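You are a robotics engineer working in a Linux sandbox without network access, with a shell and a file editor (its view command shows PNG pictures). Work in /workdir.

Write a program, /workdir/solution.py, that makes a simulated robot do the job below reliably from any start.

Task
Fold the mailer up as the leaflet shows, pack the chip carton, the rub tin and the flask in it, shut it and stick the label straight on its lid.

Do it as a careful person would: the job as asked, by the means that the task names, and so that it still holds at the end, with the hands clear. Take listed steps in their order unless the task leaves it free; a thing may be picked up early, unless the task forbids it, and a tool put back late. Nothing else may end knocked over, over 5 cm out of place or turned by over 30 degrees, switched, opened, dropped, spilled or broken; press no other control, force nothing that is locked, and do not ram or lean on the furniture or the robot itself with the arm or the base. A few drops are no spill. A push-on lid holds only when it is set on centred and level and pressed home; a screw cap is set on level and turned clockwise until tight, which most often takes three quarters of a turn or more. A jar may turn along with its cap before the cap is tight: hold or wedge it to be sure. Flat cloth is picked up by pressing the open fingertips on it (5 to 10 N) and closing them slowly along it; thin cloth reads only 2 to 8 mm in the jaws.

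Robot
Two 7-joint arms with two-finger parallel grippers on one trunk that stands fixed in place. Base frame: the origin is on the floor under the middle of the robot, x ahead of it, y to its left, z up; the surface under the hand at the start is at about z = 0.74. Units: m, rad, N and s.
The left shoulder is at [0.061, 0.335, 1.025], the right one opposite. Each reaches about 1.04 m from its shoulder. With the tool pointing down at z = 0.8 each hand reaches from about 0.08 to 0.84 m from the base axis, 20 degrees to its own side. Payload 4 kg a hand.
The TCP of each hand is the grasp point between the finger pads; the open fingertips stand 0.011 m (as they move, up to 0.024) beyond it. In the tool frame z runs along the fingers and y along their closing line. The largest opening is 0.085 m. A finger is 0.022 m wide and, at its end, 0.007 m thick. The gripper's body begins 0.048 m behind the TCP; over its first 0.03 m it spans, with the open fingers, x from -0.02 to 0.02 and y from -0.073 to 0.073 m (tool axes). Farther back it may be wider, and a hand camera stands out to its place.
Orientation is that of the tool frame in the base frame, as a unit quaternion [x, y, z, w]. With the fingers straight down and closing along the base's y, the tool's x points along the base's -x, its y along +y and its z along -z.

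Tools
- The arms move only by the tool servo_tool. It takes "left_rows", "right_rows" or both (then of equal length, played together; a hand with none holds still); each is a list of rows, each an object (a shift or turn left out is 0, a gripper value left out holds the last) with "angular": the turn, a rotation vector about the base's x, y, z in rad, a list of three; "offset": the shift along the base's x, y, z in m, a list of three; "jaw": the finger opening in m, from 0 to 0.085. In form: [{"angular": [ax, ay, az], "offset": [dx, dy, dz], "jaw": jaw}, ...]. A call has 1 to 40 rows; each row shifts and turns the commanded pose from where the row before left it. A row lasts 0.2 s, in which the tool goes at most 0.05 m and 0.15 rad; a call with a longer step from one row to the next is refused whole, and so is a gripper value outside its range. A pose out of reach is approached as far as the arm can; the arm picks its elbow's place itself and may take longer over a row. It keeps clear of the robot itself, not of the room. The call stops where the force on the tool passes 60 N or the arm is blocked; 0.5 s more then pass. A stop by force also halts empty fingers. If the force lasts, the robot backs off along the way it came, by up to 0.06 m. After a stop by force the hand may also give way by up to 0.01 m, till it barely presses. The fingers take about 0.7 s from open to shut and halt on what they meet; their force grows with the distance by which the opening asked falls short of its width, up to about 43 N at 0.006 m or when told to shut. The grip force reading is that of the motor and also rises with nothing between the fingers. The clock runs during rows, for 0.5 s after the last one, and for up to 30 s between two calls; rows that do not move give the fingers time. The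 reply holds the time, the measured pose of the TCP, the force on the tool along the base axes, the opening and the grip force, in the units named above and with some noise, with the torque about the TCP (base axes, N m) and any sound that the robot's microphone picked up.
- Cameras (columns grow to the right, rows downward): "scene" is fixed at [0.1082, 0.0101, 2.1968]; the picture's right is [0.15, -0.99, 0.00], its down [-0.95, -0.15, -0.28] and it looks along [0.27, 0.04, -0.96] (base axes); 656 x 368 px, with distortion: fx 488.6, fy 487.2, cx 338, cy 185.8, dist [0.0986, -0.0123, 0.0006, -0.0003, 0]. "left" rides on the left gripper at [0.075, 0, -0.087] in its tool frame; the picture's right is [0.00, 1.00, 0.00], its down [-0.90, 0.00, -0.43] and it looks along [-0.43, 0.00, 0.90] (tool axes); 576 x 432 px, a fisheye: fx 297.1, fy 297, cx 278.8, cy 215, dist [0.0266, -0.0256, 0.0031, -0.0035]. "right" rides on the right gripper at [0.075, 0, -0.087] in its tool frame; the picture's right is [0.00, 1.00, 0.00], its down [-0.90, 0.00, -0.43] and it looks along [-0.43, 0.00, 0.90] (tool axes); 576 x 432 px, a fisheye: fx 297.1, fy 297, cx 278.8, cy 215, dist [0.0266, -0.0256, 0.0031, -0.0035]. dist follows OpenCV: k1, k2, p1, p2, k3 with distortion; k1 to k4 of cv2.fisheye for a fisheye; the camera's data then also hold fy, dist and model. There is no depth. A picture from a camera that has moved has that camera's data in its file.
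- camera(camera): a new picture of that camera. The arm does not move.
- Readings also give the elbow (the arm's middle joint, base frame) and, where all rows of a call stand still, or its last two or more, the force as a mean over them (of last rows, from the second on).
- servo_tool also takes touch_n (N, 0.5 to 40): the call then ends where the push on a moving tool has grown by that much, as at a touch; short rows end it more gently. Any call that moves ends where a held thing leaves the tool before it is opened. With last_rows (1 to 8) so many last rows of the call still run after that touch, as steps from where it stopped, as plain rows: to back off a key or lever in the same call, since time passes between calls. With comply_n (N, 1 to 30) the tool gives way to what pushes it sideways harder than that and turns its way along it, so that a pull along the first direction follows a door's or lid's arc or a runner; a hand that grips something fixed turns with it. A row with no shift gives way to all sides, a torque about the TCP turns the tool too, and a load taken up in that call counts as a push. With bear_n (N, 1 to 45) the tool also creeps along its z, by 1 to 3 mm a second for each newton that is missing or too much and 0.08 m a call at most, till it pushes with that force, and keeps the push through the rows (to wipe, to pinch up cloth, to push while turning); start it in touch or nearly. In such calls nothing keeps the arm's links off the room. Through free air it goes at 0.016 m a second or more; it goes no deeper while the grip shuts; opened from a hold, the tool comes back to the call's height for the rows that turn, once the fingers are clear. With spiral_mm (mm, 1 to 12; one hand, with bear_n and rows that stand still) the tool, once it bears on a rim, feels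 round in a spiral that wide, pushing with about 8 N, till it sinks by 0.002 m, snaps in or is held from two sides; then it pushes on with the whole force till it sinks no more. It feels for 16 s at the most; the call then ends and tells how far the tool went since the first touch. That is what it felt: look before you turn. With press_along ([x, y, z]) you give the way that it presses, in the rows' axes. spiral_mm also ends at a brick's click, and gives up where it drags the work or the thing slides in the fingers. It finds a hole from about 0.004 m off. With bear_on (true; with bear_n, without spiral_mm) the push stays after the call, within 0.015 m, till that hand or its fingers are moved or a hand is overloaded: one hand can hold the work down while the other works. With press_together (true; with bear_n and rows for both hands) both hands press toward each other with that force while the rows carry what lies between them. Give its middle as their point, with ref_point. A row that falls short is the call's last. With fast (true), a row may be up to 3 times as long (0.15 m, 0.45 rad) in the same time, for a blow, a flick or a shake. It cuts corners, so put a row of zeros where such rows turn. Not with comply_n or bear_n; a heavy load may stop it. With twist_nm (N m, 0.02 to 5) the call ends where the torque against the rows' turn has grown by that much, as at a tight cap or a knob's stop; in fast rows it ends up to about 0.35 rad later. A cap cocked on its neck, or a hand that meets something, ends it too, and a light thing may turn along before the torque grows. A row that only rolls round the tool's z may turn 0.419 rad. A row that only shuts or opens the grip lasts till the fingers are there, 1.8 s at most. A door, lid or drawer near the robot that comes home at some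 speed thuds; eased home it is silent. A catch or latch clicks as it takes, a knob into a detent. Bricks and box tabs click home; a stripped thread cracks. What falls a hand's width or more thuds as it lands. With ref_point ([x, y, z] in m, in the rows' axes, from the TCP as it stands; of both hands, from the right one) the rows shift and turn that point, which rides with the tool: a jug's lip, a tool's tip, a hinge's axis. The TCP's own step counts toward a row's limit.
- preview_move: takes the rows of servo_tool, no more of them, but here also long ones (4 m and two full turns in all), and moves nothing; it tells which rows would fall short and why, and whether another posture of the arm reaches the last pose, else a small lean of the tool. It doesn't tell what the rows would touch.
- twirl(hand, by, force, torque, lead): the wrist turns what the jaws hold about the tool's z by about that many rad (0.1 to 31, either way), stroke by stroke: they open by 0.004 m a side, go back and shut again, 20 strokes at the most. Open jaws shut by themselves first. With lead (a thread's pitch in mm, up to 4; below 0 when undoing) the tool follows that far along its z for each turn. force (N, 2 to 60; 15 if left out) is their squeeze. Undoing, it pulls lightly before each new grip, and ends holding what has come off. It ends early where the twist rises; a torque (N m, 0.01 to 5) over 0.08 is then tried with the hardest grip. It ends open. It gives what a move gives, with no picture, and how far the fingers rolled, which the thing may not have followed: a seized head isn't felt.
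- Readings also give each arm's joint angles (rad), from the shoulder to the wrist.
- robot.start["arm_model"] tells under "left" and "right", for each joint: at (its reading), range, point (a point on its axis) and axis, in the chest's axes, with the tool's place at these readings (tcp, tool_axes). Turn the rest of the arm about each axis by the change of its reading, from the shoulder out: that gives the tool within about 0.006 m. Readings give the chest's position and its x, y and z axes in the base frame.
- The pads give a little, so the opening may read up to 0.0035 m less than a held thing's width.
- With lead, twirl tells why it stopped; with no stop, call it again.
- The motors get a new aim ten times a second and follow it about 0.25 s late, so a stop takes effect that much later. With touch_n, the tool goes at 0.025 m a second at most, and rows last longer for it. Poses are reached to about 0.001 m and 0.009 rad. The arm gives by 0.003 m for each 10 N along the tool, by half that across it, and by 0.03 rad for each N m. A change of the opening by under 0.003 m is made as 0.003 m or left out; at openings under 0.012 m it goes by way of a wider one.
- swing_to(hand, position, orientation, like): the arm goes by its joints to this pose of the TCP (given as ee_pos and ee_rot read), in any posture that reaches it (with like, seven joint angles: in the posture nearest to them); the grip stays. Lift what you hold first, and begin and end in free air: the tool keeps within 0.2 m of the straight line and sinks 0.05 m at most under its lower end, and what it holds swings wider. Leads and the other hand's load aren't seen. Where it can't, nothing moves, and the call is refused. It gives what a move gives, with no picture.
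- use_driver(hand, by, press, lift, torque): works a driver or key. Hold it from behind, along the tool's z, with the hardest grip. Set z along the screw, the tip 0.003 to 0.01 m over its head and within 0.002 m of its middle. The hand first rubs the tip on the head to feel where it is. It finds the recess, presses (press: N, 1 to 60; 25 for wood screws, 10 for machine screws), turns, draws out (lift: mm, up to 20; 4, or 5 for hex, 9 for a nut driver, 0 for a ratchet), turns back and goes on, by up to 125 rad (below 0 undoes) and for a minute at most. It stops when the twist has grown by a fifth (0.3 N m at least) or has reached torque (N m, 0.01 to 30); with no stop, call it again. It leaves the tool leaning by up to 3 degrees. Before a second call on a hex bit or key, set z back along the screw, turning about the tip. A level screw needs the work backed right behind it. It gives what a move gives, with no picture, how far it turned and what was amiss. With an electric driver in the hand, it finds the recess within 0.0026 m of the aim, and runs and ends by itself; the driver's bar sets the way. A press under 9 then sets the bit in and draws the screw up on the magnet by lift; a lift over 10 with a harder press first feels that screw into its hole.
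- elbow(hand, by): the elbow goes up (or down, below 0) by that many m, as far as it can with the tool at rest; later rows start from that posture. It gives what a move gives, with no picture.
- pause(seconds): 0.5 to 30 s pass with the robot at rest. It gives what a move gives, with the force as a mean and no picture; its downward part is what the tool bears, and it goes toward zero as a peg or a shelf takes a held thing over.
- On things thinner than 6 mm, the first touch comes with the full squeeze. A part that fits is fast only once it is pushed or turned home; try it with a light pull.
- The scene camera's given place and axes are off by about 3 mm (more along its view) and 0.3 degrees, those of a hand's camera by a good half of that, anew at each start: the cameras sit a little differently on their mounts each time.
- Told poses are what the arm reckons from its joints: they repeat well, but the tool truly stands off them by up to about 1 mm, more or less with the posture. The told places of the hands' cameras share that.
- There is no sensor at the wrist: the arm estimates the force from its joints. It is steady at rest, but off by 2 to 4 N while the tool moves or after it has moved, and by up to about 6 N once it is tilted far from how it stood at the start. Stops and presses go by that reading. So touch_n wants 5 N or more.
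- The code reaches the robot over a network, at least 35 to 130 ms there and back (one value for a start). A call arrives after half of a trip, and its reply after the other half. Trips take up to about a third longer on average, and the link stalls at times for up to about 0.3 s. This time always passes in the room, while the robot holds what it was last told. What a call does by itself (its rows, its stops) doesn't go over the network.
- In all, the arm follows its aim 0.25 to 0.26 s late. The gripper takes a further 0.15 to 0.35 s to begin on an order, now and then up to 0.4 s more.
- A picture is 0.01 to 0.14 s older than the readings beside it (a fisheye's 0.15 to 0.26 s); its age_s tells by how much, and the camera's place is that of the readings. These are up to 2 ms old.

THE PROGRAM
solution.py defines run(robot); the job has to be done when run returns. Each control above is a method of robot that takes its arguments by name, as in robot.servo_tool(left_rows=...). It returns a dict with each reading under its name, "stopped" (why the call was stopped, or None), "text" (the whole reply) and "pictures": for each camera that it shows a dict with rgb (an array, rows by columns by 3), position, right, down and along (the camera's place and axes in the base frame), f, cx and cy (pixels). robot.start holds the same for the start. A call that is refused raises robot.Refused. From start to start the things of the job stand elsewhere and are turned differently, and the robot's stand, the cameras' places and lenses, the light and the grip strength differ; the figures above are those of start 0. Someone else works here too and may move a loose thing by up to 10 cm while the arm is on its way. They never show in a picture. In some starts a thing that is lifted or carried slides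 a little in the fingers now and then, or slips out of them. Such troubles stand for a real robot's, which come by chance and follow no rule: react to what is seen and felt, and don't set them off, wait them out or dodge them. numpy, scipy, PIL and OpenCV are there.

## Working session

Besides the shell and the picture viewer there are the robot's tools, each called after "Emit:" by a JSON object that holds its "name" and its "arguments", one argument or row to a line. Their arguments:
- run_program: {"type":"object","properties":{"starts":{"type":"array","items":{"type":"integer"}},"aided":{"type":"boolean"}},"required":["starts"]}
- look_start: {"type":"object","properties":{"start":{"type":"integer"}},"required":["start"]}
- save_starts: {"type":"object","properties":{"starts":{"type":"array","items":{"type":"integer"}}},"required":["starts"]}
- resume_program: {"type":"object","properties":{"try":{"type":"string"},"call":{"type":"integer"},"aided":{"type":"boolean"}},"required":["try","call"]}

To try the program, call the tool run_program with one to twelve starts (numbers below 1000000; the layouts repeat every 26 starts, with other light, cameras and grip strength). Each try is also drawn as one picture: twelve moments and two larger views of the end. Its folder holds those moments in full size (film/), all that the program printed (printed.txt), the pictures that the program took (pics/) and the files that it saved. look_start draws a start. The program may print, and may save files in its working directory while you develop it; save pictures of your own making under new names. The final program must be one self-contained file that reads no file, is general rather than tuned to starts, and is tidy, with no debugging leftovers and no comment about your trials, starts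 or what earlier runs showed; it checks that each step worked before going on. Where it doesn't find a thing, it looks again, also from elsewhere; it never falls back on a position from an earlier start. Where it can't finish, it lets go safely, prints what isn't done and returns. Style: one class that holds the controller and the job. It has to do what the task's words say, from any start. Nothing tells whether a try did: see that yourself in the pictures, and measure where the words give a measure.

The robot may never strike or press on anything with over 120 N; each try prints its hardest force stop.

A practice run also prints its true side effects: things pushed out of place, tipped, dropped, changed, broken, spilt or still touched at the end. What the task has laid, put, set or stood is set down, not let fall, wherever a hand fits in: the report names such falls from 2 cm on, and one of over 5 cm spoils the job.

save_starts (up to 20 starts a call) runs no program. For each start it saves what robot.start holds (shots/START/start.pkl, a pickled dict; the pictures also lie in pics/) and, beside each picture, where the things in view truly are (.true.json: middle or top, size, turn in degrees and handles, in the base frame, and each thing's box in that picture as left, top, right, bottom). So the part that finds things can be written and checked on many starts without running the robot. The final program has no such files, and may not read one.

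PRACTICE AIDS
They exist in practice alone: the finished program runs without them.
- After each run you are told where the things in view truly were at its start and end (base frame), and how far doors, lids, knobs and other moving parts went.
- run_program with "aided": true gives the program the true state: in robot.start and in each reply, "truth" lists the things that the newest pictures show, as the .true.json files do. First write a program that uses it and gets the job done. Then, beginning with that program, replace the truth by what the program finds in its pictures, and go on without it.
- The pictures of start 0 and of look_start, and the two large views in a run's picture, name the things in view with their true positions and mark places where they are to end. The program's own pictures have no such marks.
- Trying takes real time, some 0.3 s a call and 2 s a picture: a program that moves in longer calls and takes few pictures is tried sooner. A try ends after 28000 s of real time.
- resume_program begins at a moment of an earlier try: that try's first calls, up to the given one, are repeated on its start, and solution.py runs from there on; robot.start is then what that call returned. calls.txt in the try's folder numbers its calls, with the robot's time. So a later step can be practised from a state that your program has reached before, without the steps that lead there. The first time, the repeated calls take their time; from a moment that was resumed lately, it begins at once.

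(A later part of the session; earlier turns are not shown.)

View /workdir/runs/088_start653/film.png

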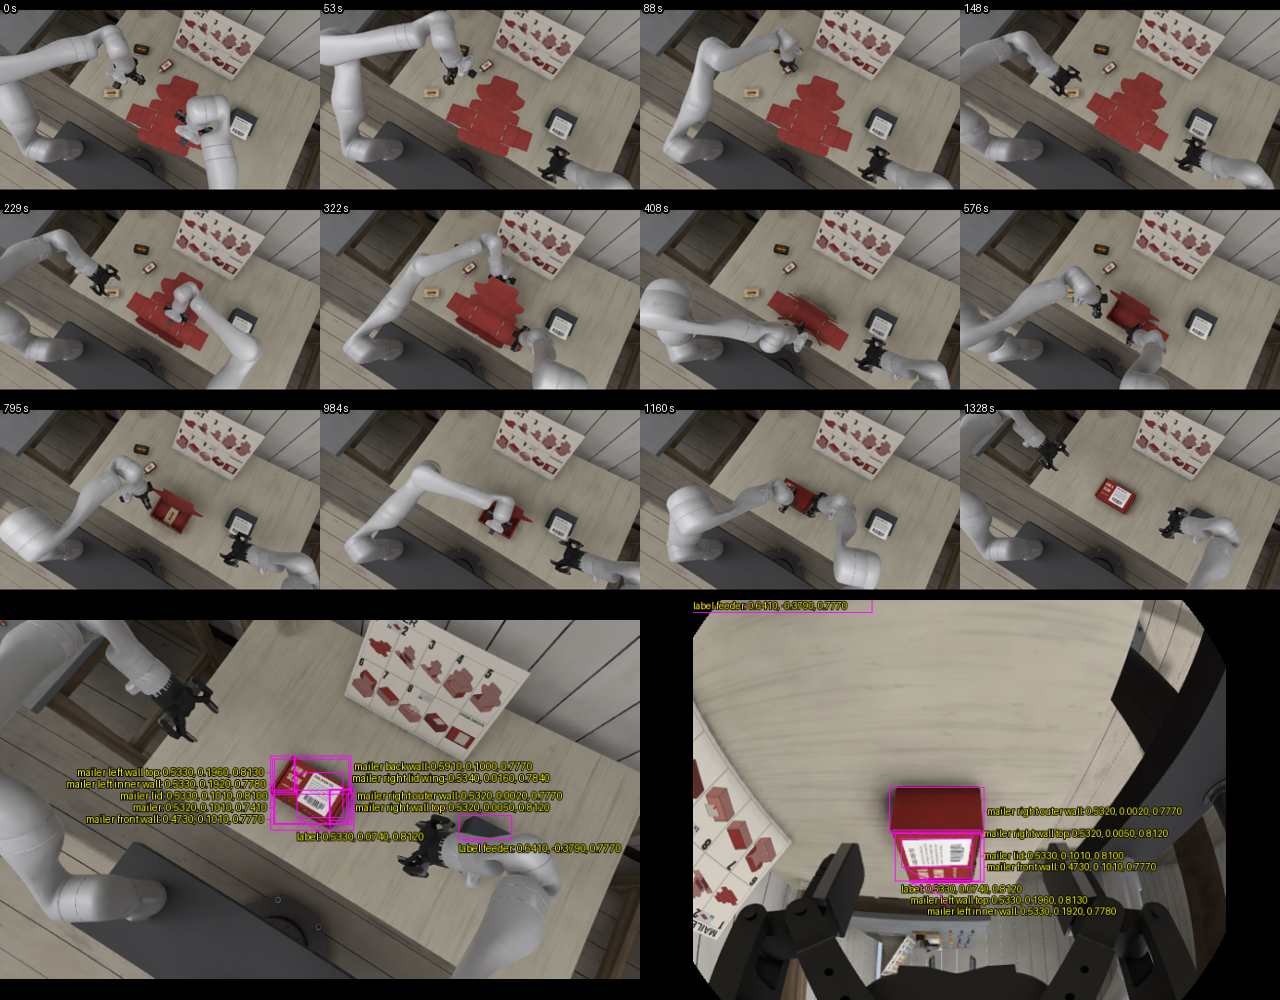

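```bash
cd /workdir && for s in 650 651 652 653 654 655 656 657 658 659 672 673; do echo "== $s"; cat runs/088_start$s/printed.txt | tail -12; done; ls runs/088_start653 runs/088_start653/film; grep -n "^class \|^def " solution.py; grep -n -i "start [0-9]\|trial\|debug\|earlier run" solution.py | head
```

```text
== 650
== 651
== 652
Trying to pack the flask: stopped in row 14 (left hand): the held thing left the tool; the commanded pose is now the measured one
== 653
Trying to pack the rub tin: stopped in row 4 (left hand): the held thing left the tool; the commanded pose is now the measured one
Trying to pack the rub tin: stopped in row 28 (left hand): the held thing left the tool; the commanded pose is now the measured one
== 654
== 655
Trying to pack the flask: stopped in row 16 (left hand): the held thing left the tool; the commanded pose is now the measured one
== 656
== 657
== 658
Trying to pack the chip carton: stopped in row 6 (left hand): the held thing left the tool; the commanded pose is now the measured one
== 659
== 672
== 673
runs/088_start653:
calls.txt
film
film.png
pics
printed.txt
solution.py

runs/088_start653/film:
00_0s.png
01_53s.png
02_88s.png
03_148s.png
04_229s.png
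05_322s.png
06_408s.png
07_576s.png
08_795s.png
09_984s.png
10_1160s.png
11_1328s.png
41:def vec(*values):
45:def unit(v):
49:def sin(degrees):
53:def cos(degrees):
57:def wrap(degrees):
61:def span(first, last, step=6):
65:def turn(axis, degrees):
70:def rotvec(rotation):
74:def tool(fingers, camera):
81:def lean(camera, toward_x=0.0, toward_y=0.0):
86:def tip_length(jaw):
91:def hull(pose):
105:def shoulder(hand):
109:def posture(hand, position, axes, swivel):
128:def put(place, points):
133:def local(place, points):
138:def rectangle(size, middle=(0.0, 0.0), height=0.0):
143:def rim(outline, step, thickness=CARD):
154:def filling(outline, step):
164:def blank_panels():
201:def fold(bends):
213:def folded(points, place, bends):
218:def project(view, points):
227:def silhouette(view, rims):
237:def remount(view, error):
243:def ramp(values, low, high):
247:def tints(rgb):
253:def sample(image, pixels):
260:def grid(low, high, step, height=0.0):
266:def paint(cells, outlines):
276:def distance(cells, mask):
281:def match(cells, evidence, outlines, band, yaws):
295:class MailerPacker:
1902:def run(robot):
542:                        trial = self.best_route(hand, rest, goal, top, then, angles)[1]
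543:                        if trial < bar:
544:                            least, bar, choice = trial, trial - 0.01, (rest, angles)
730:                    for trial in (values + step, values - step):
731:                        if (cost := mismatch(trial)) < least:
732:                            values, least = trial, cost
```

View /workdir/runs/088_start652/film.png

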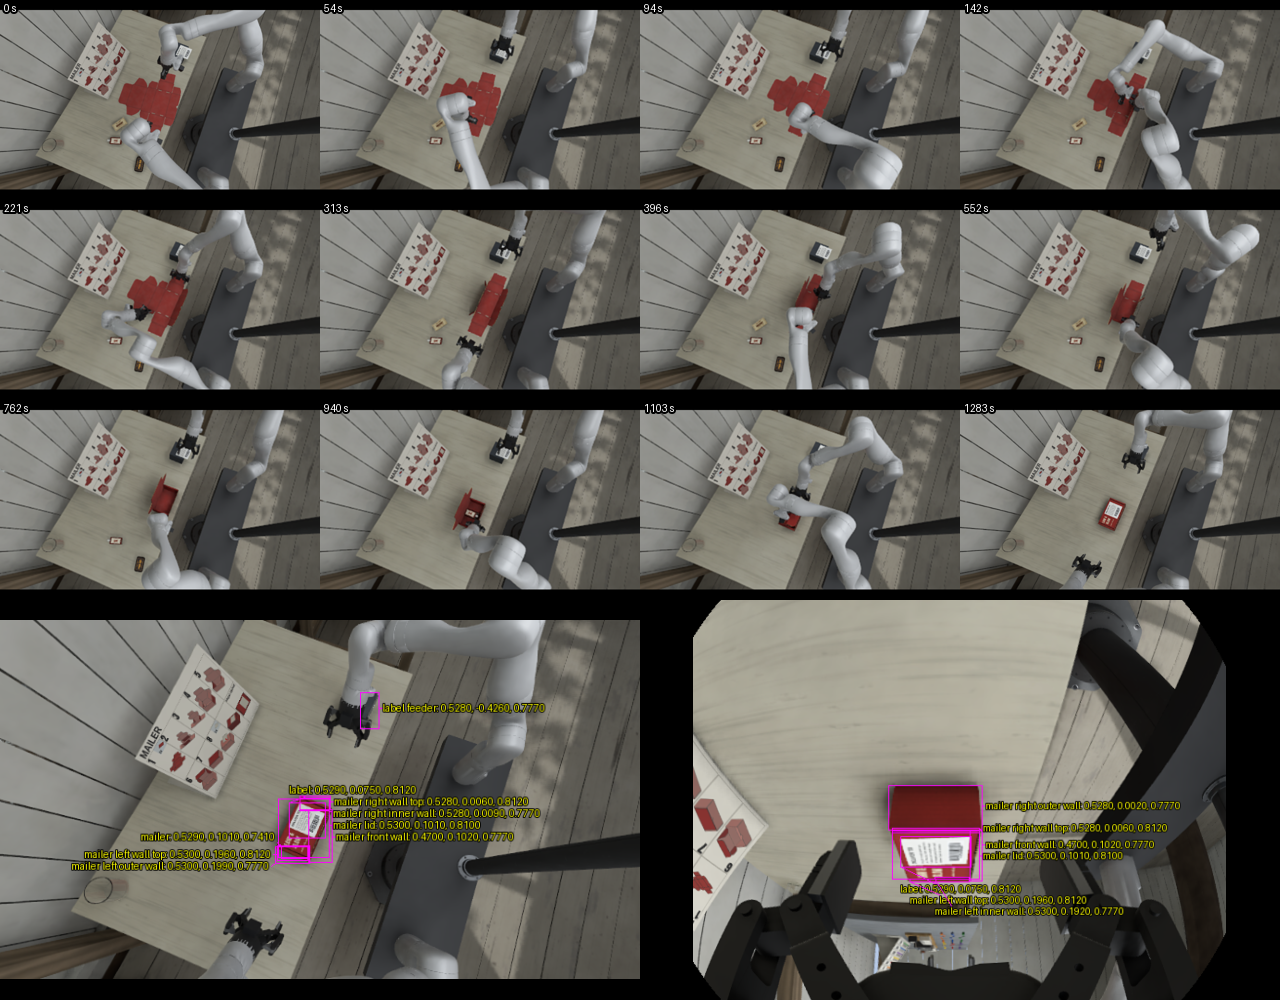

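View /workdir/runs/088_start655/film.png

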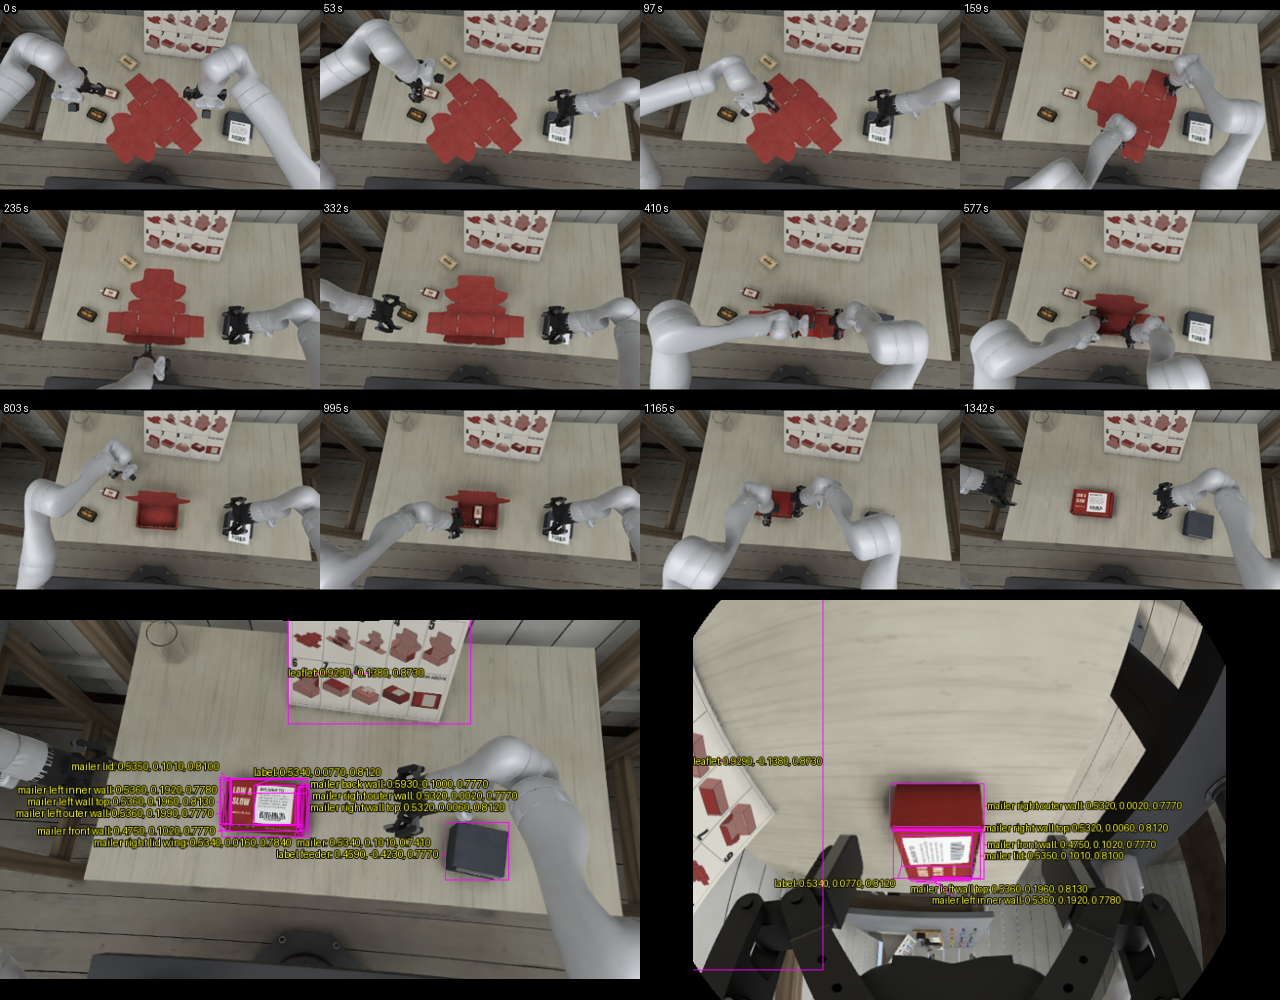

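View /workdir/runs/088_start658/film.png

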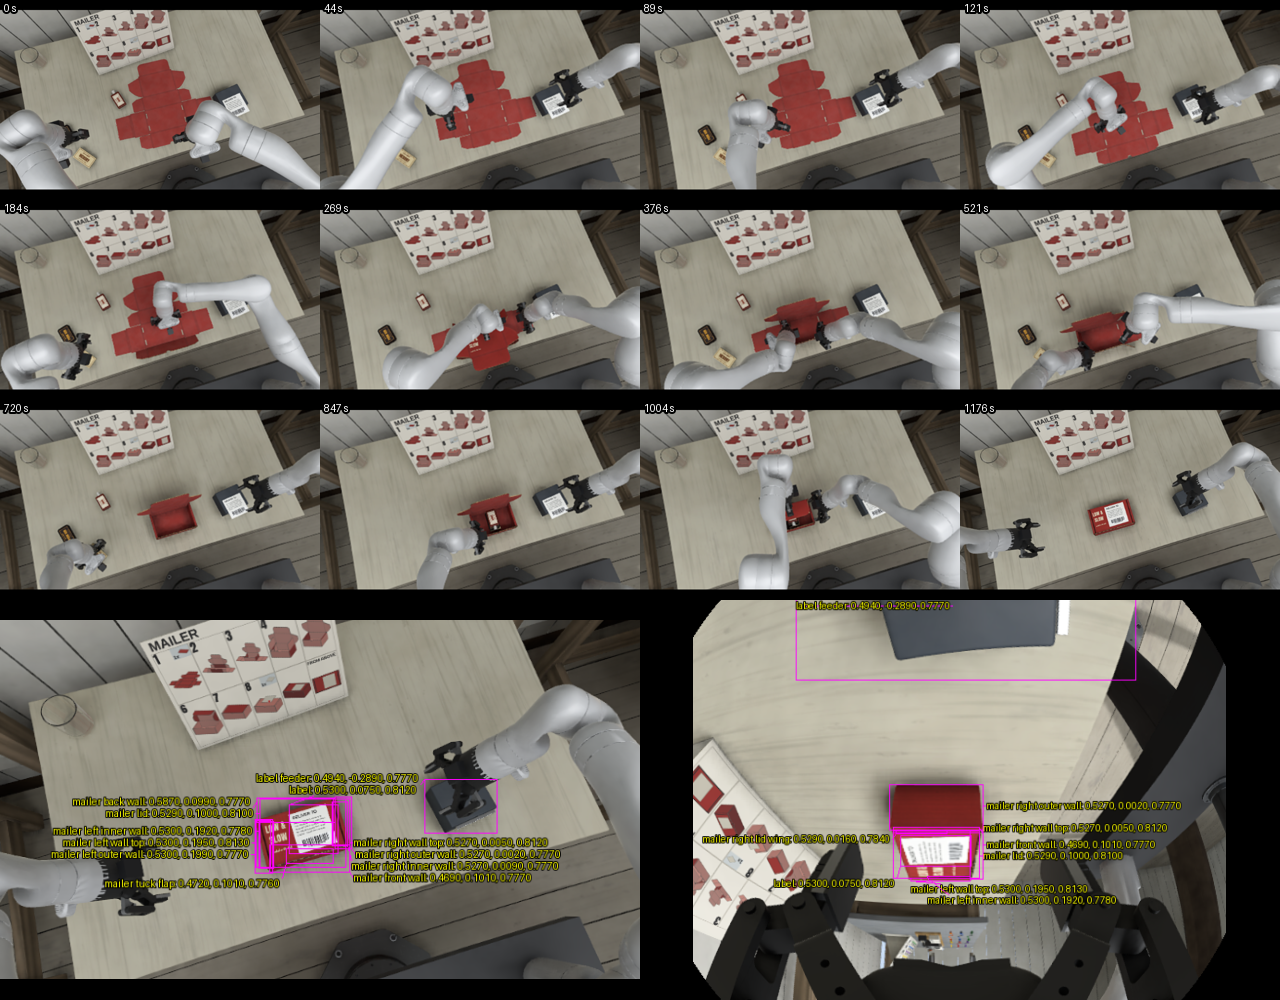

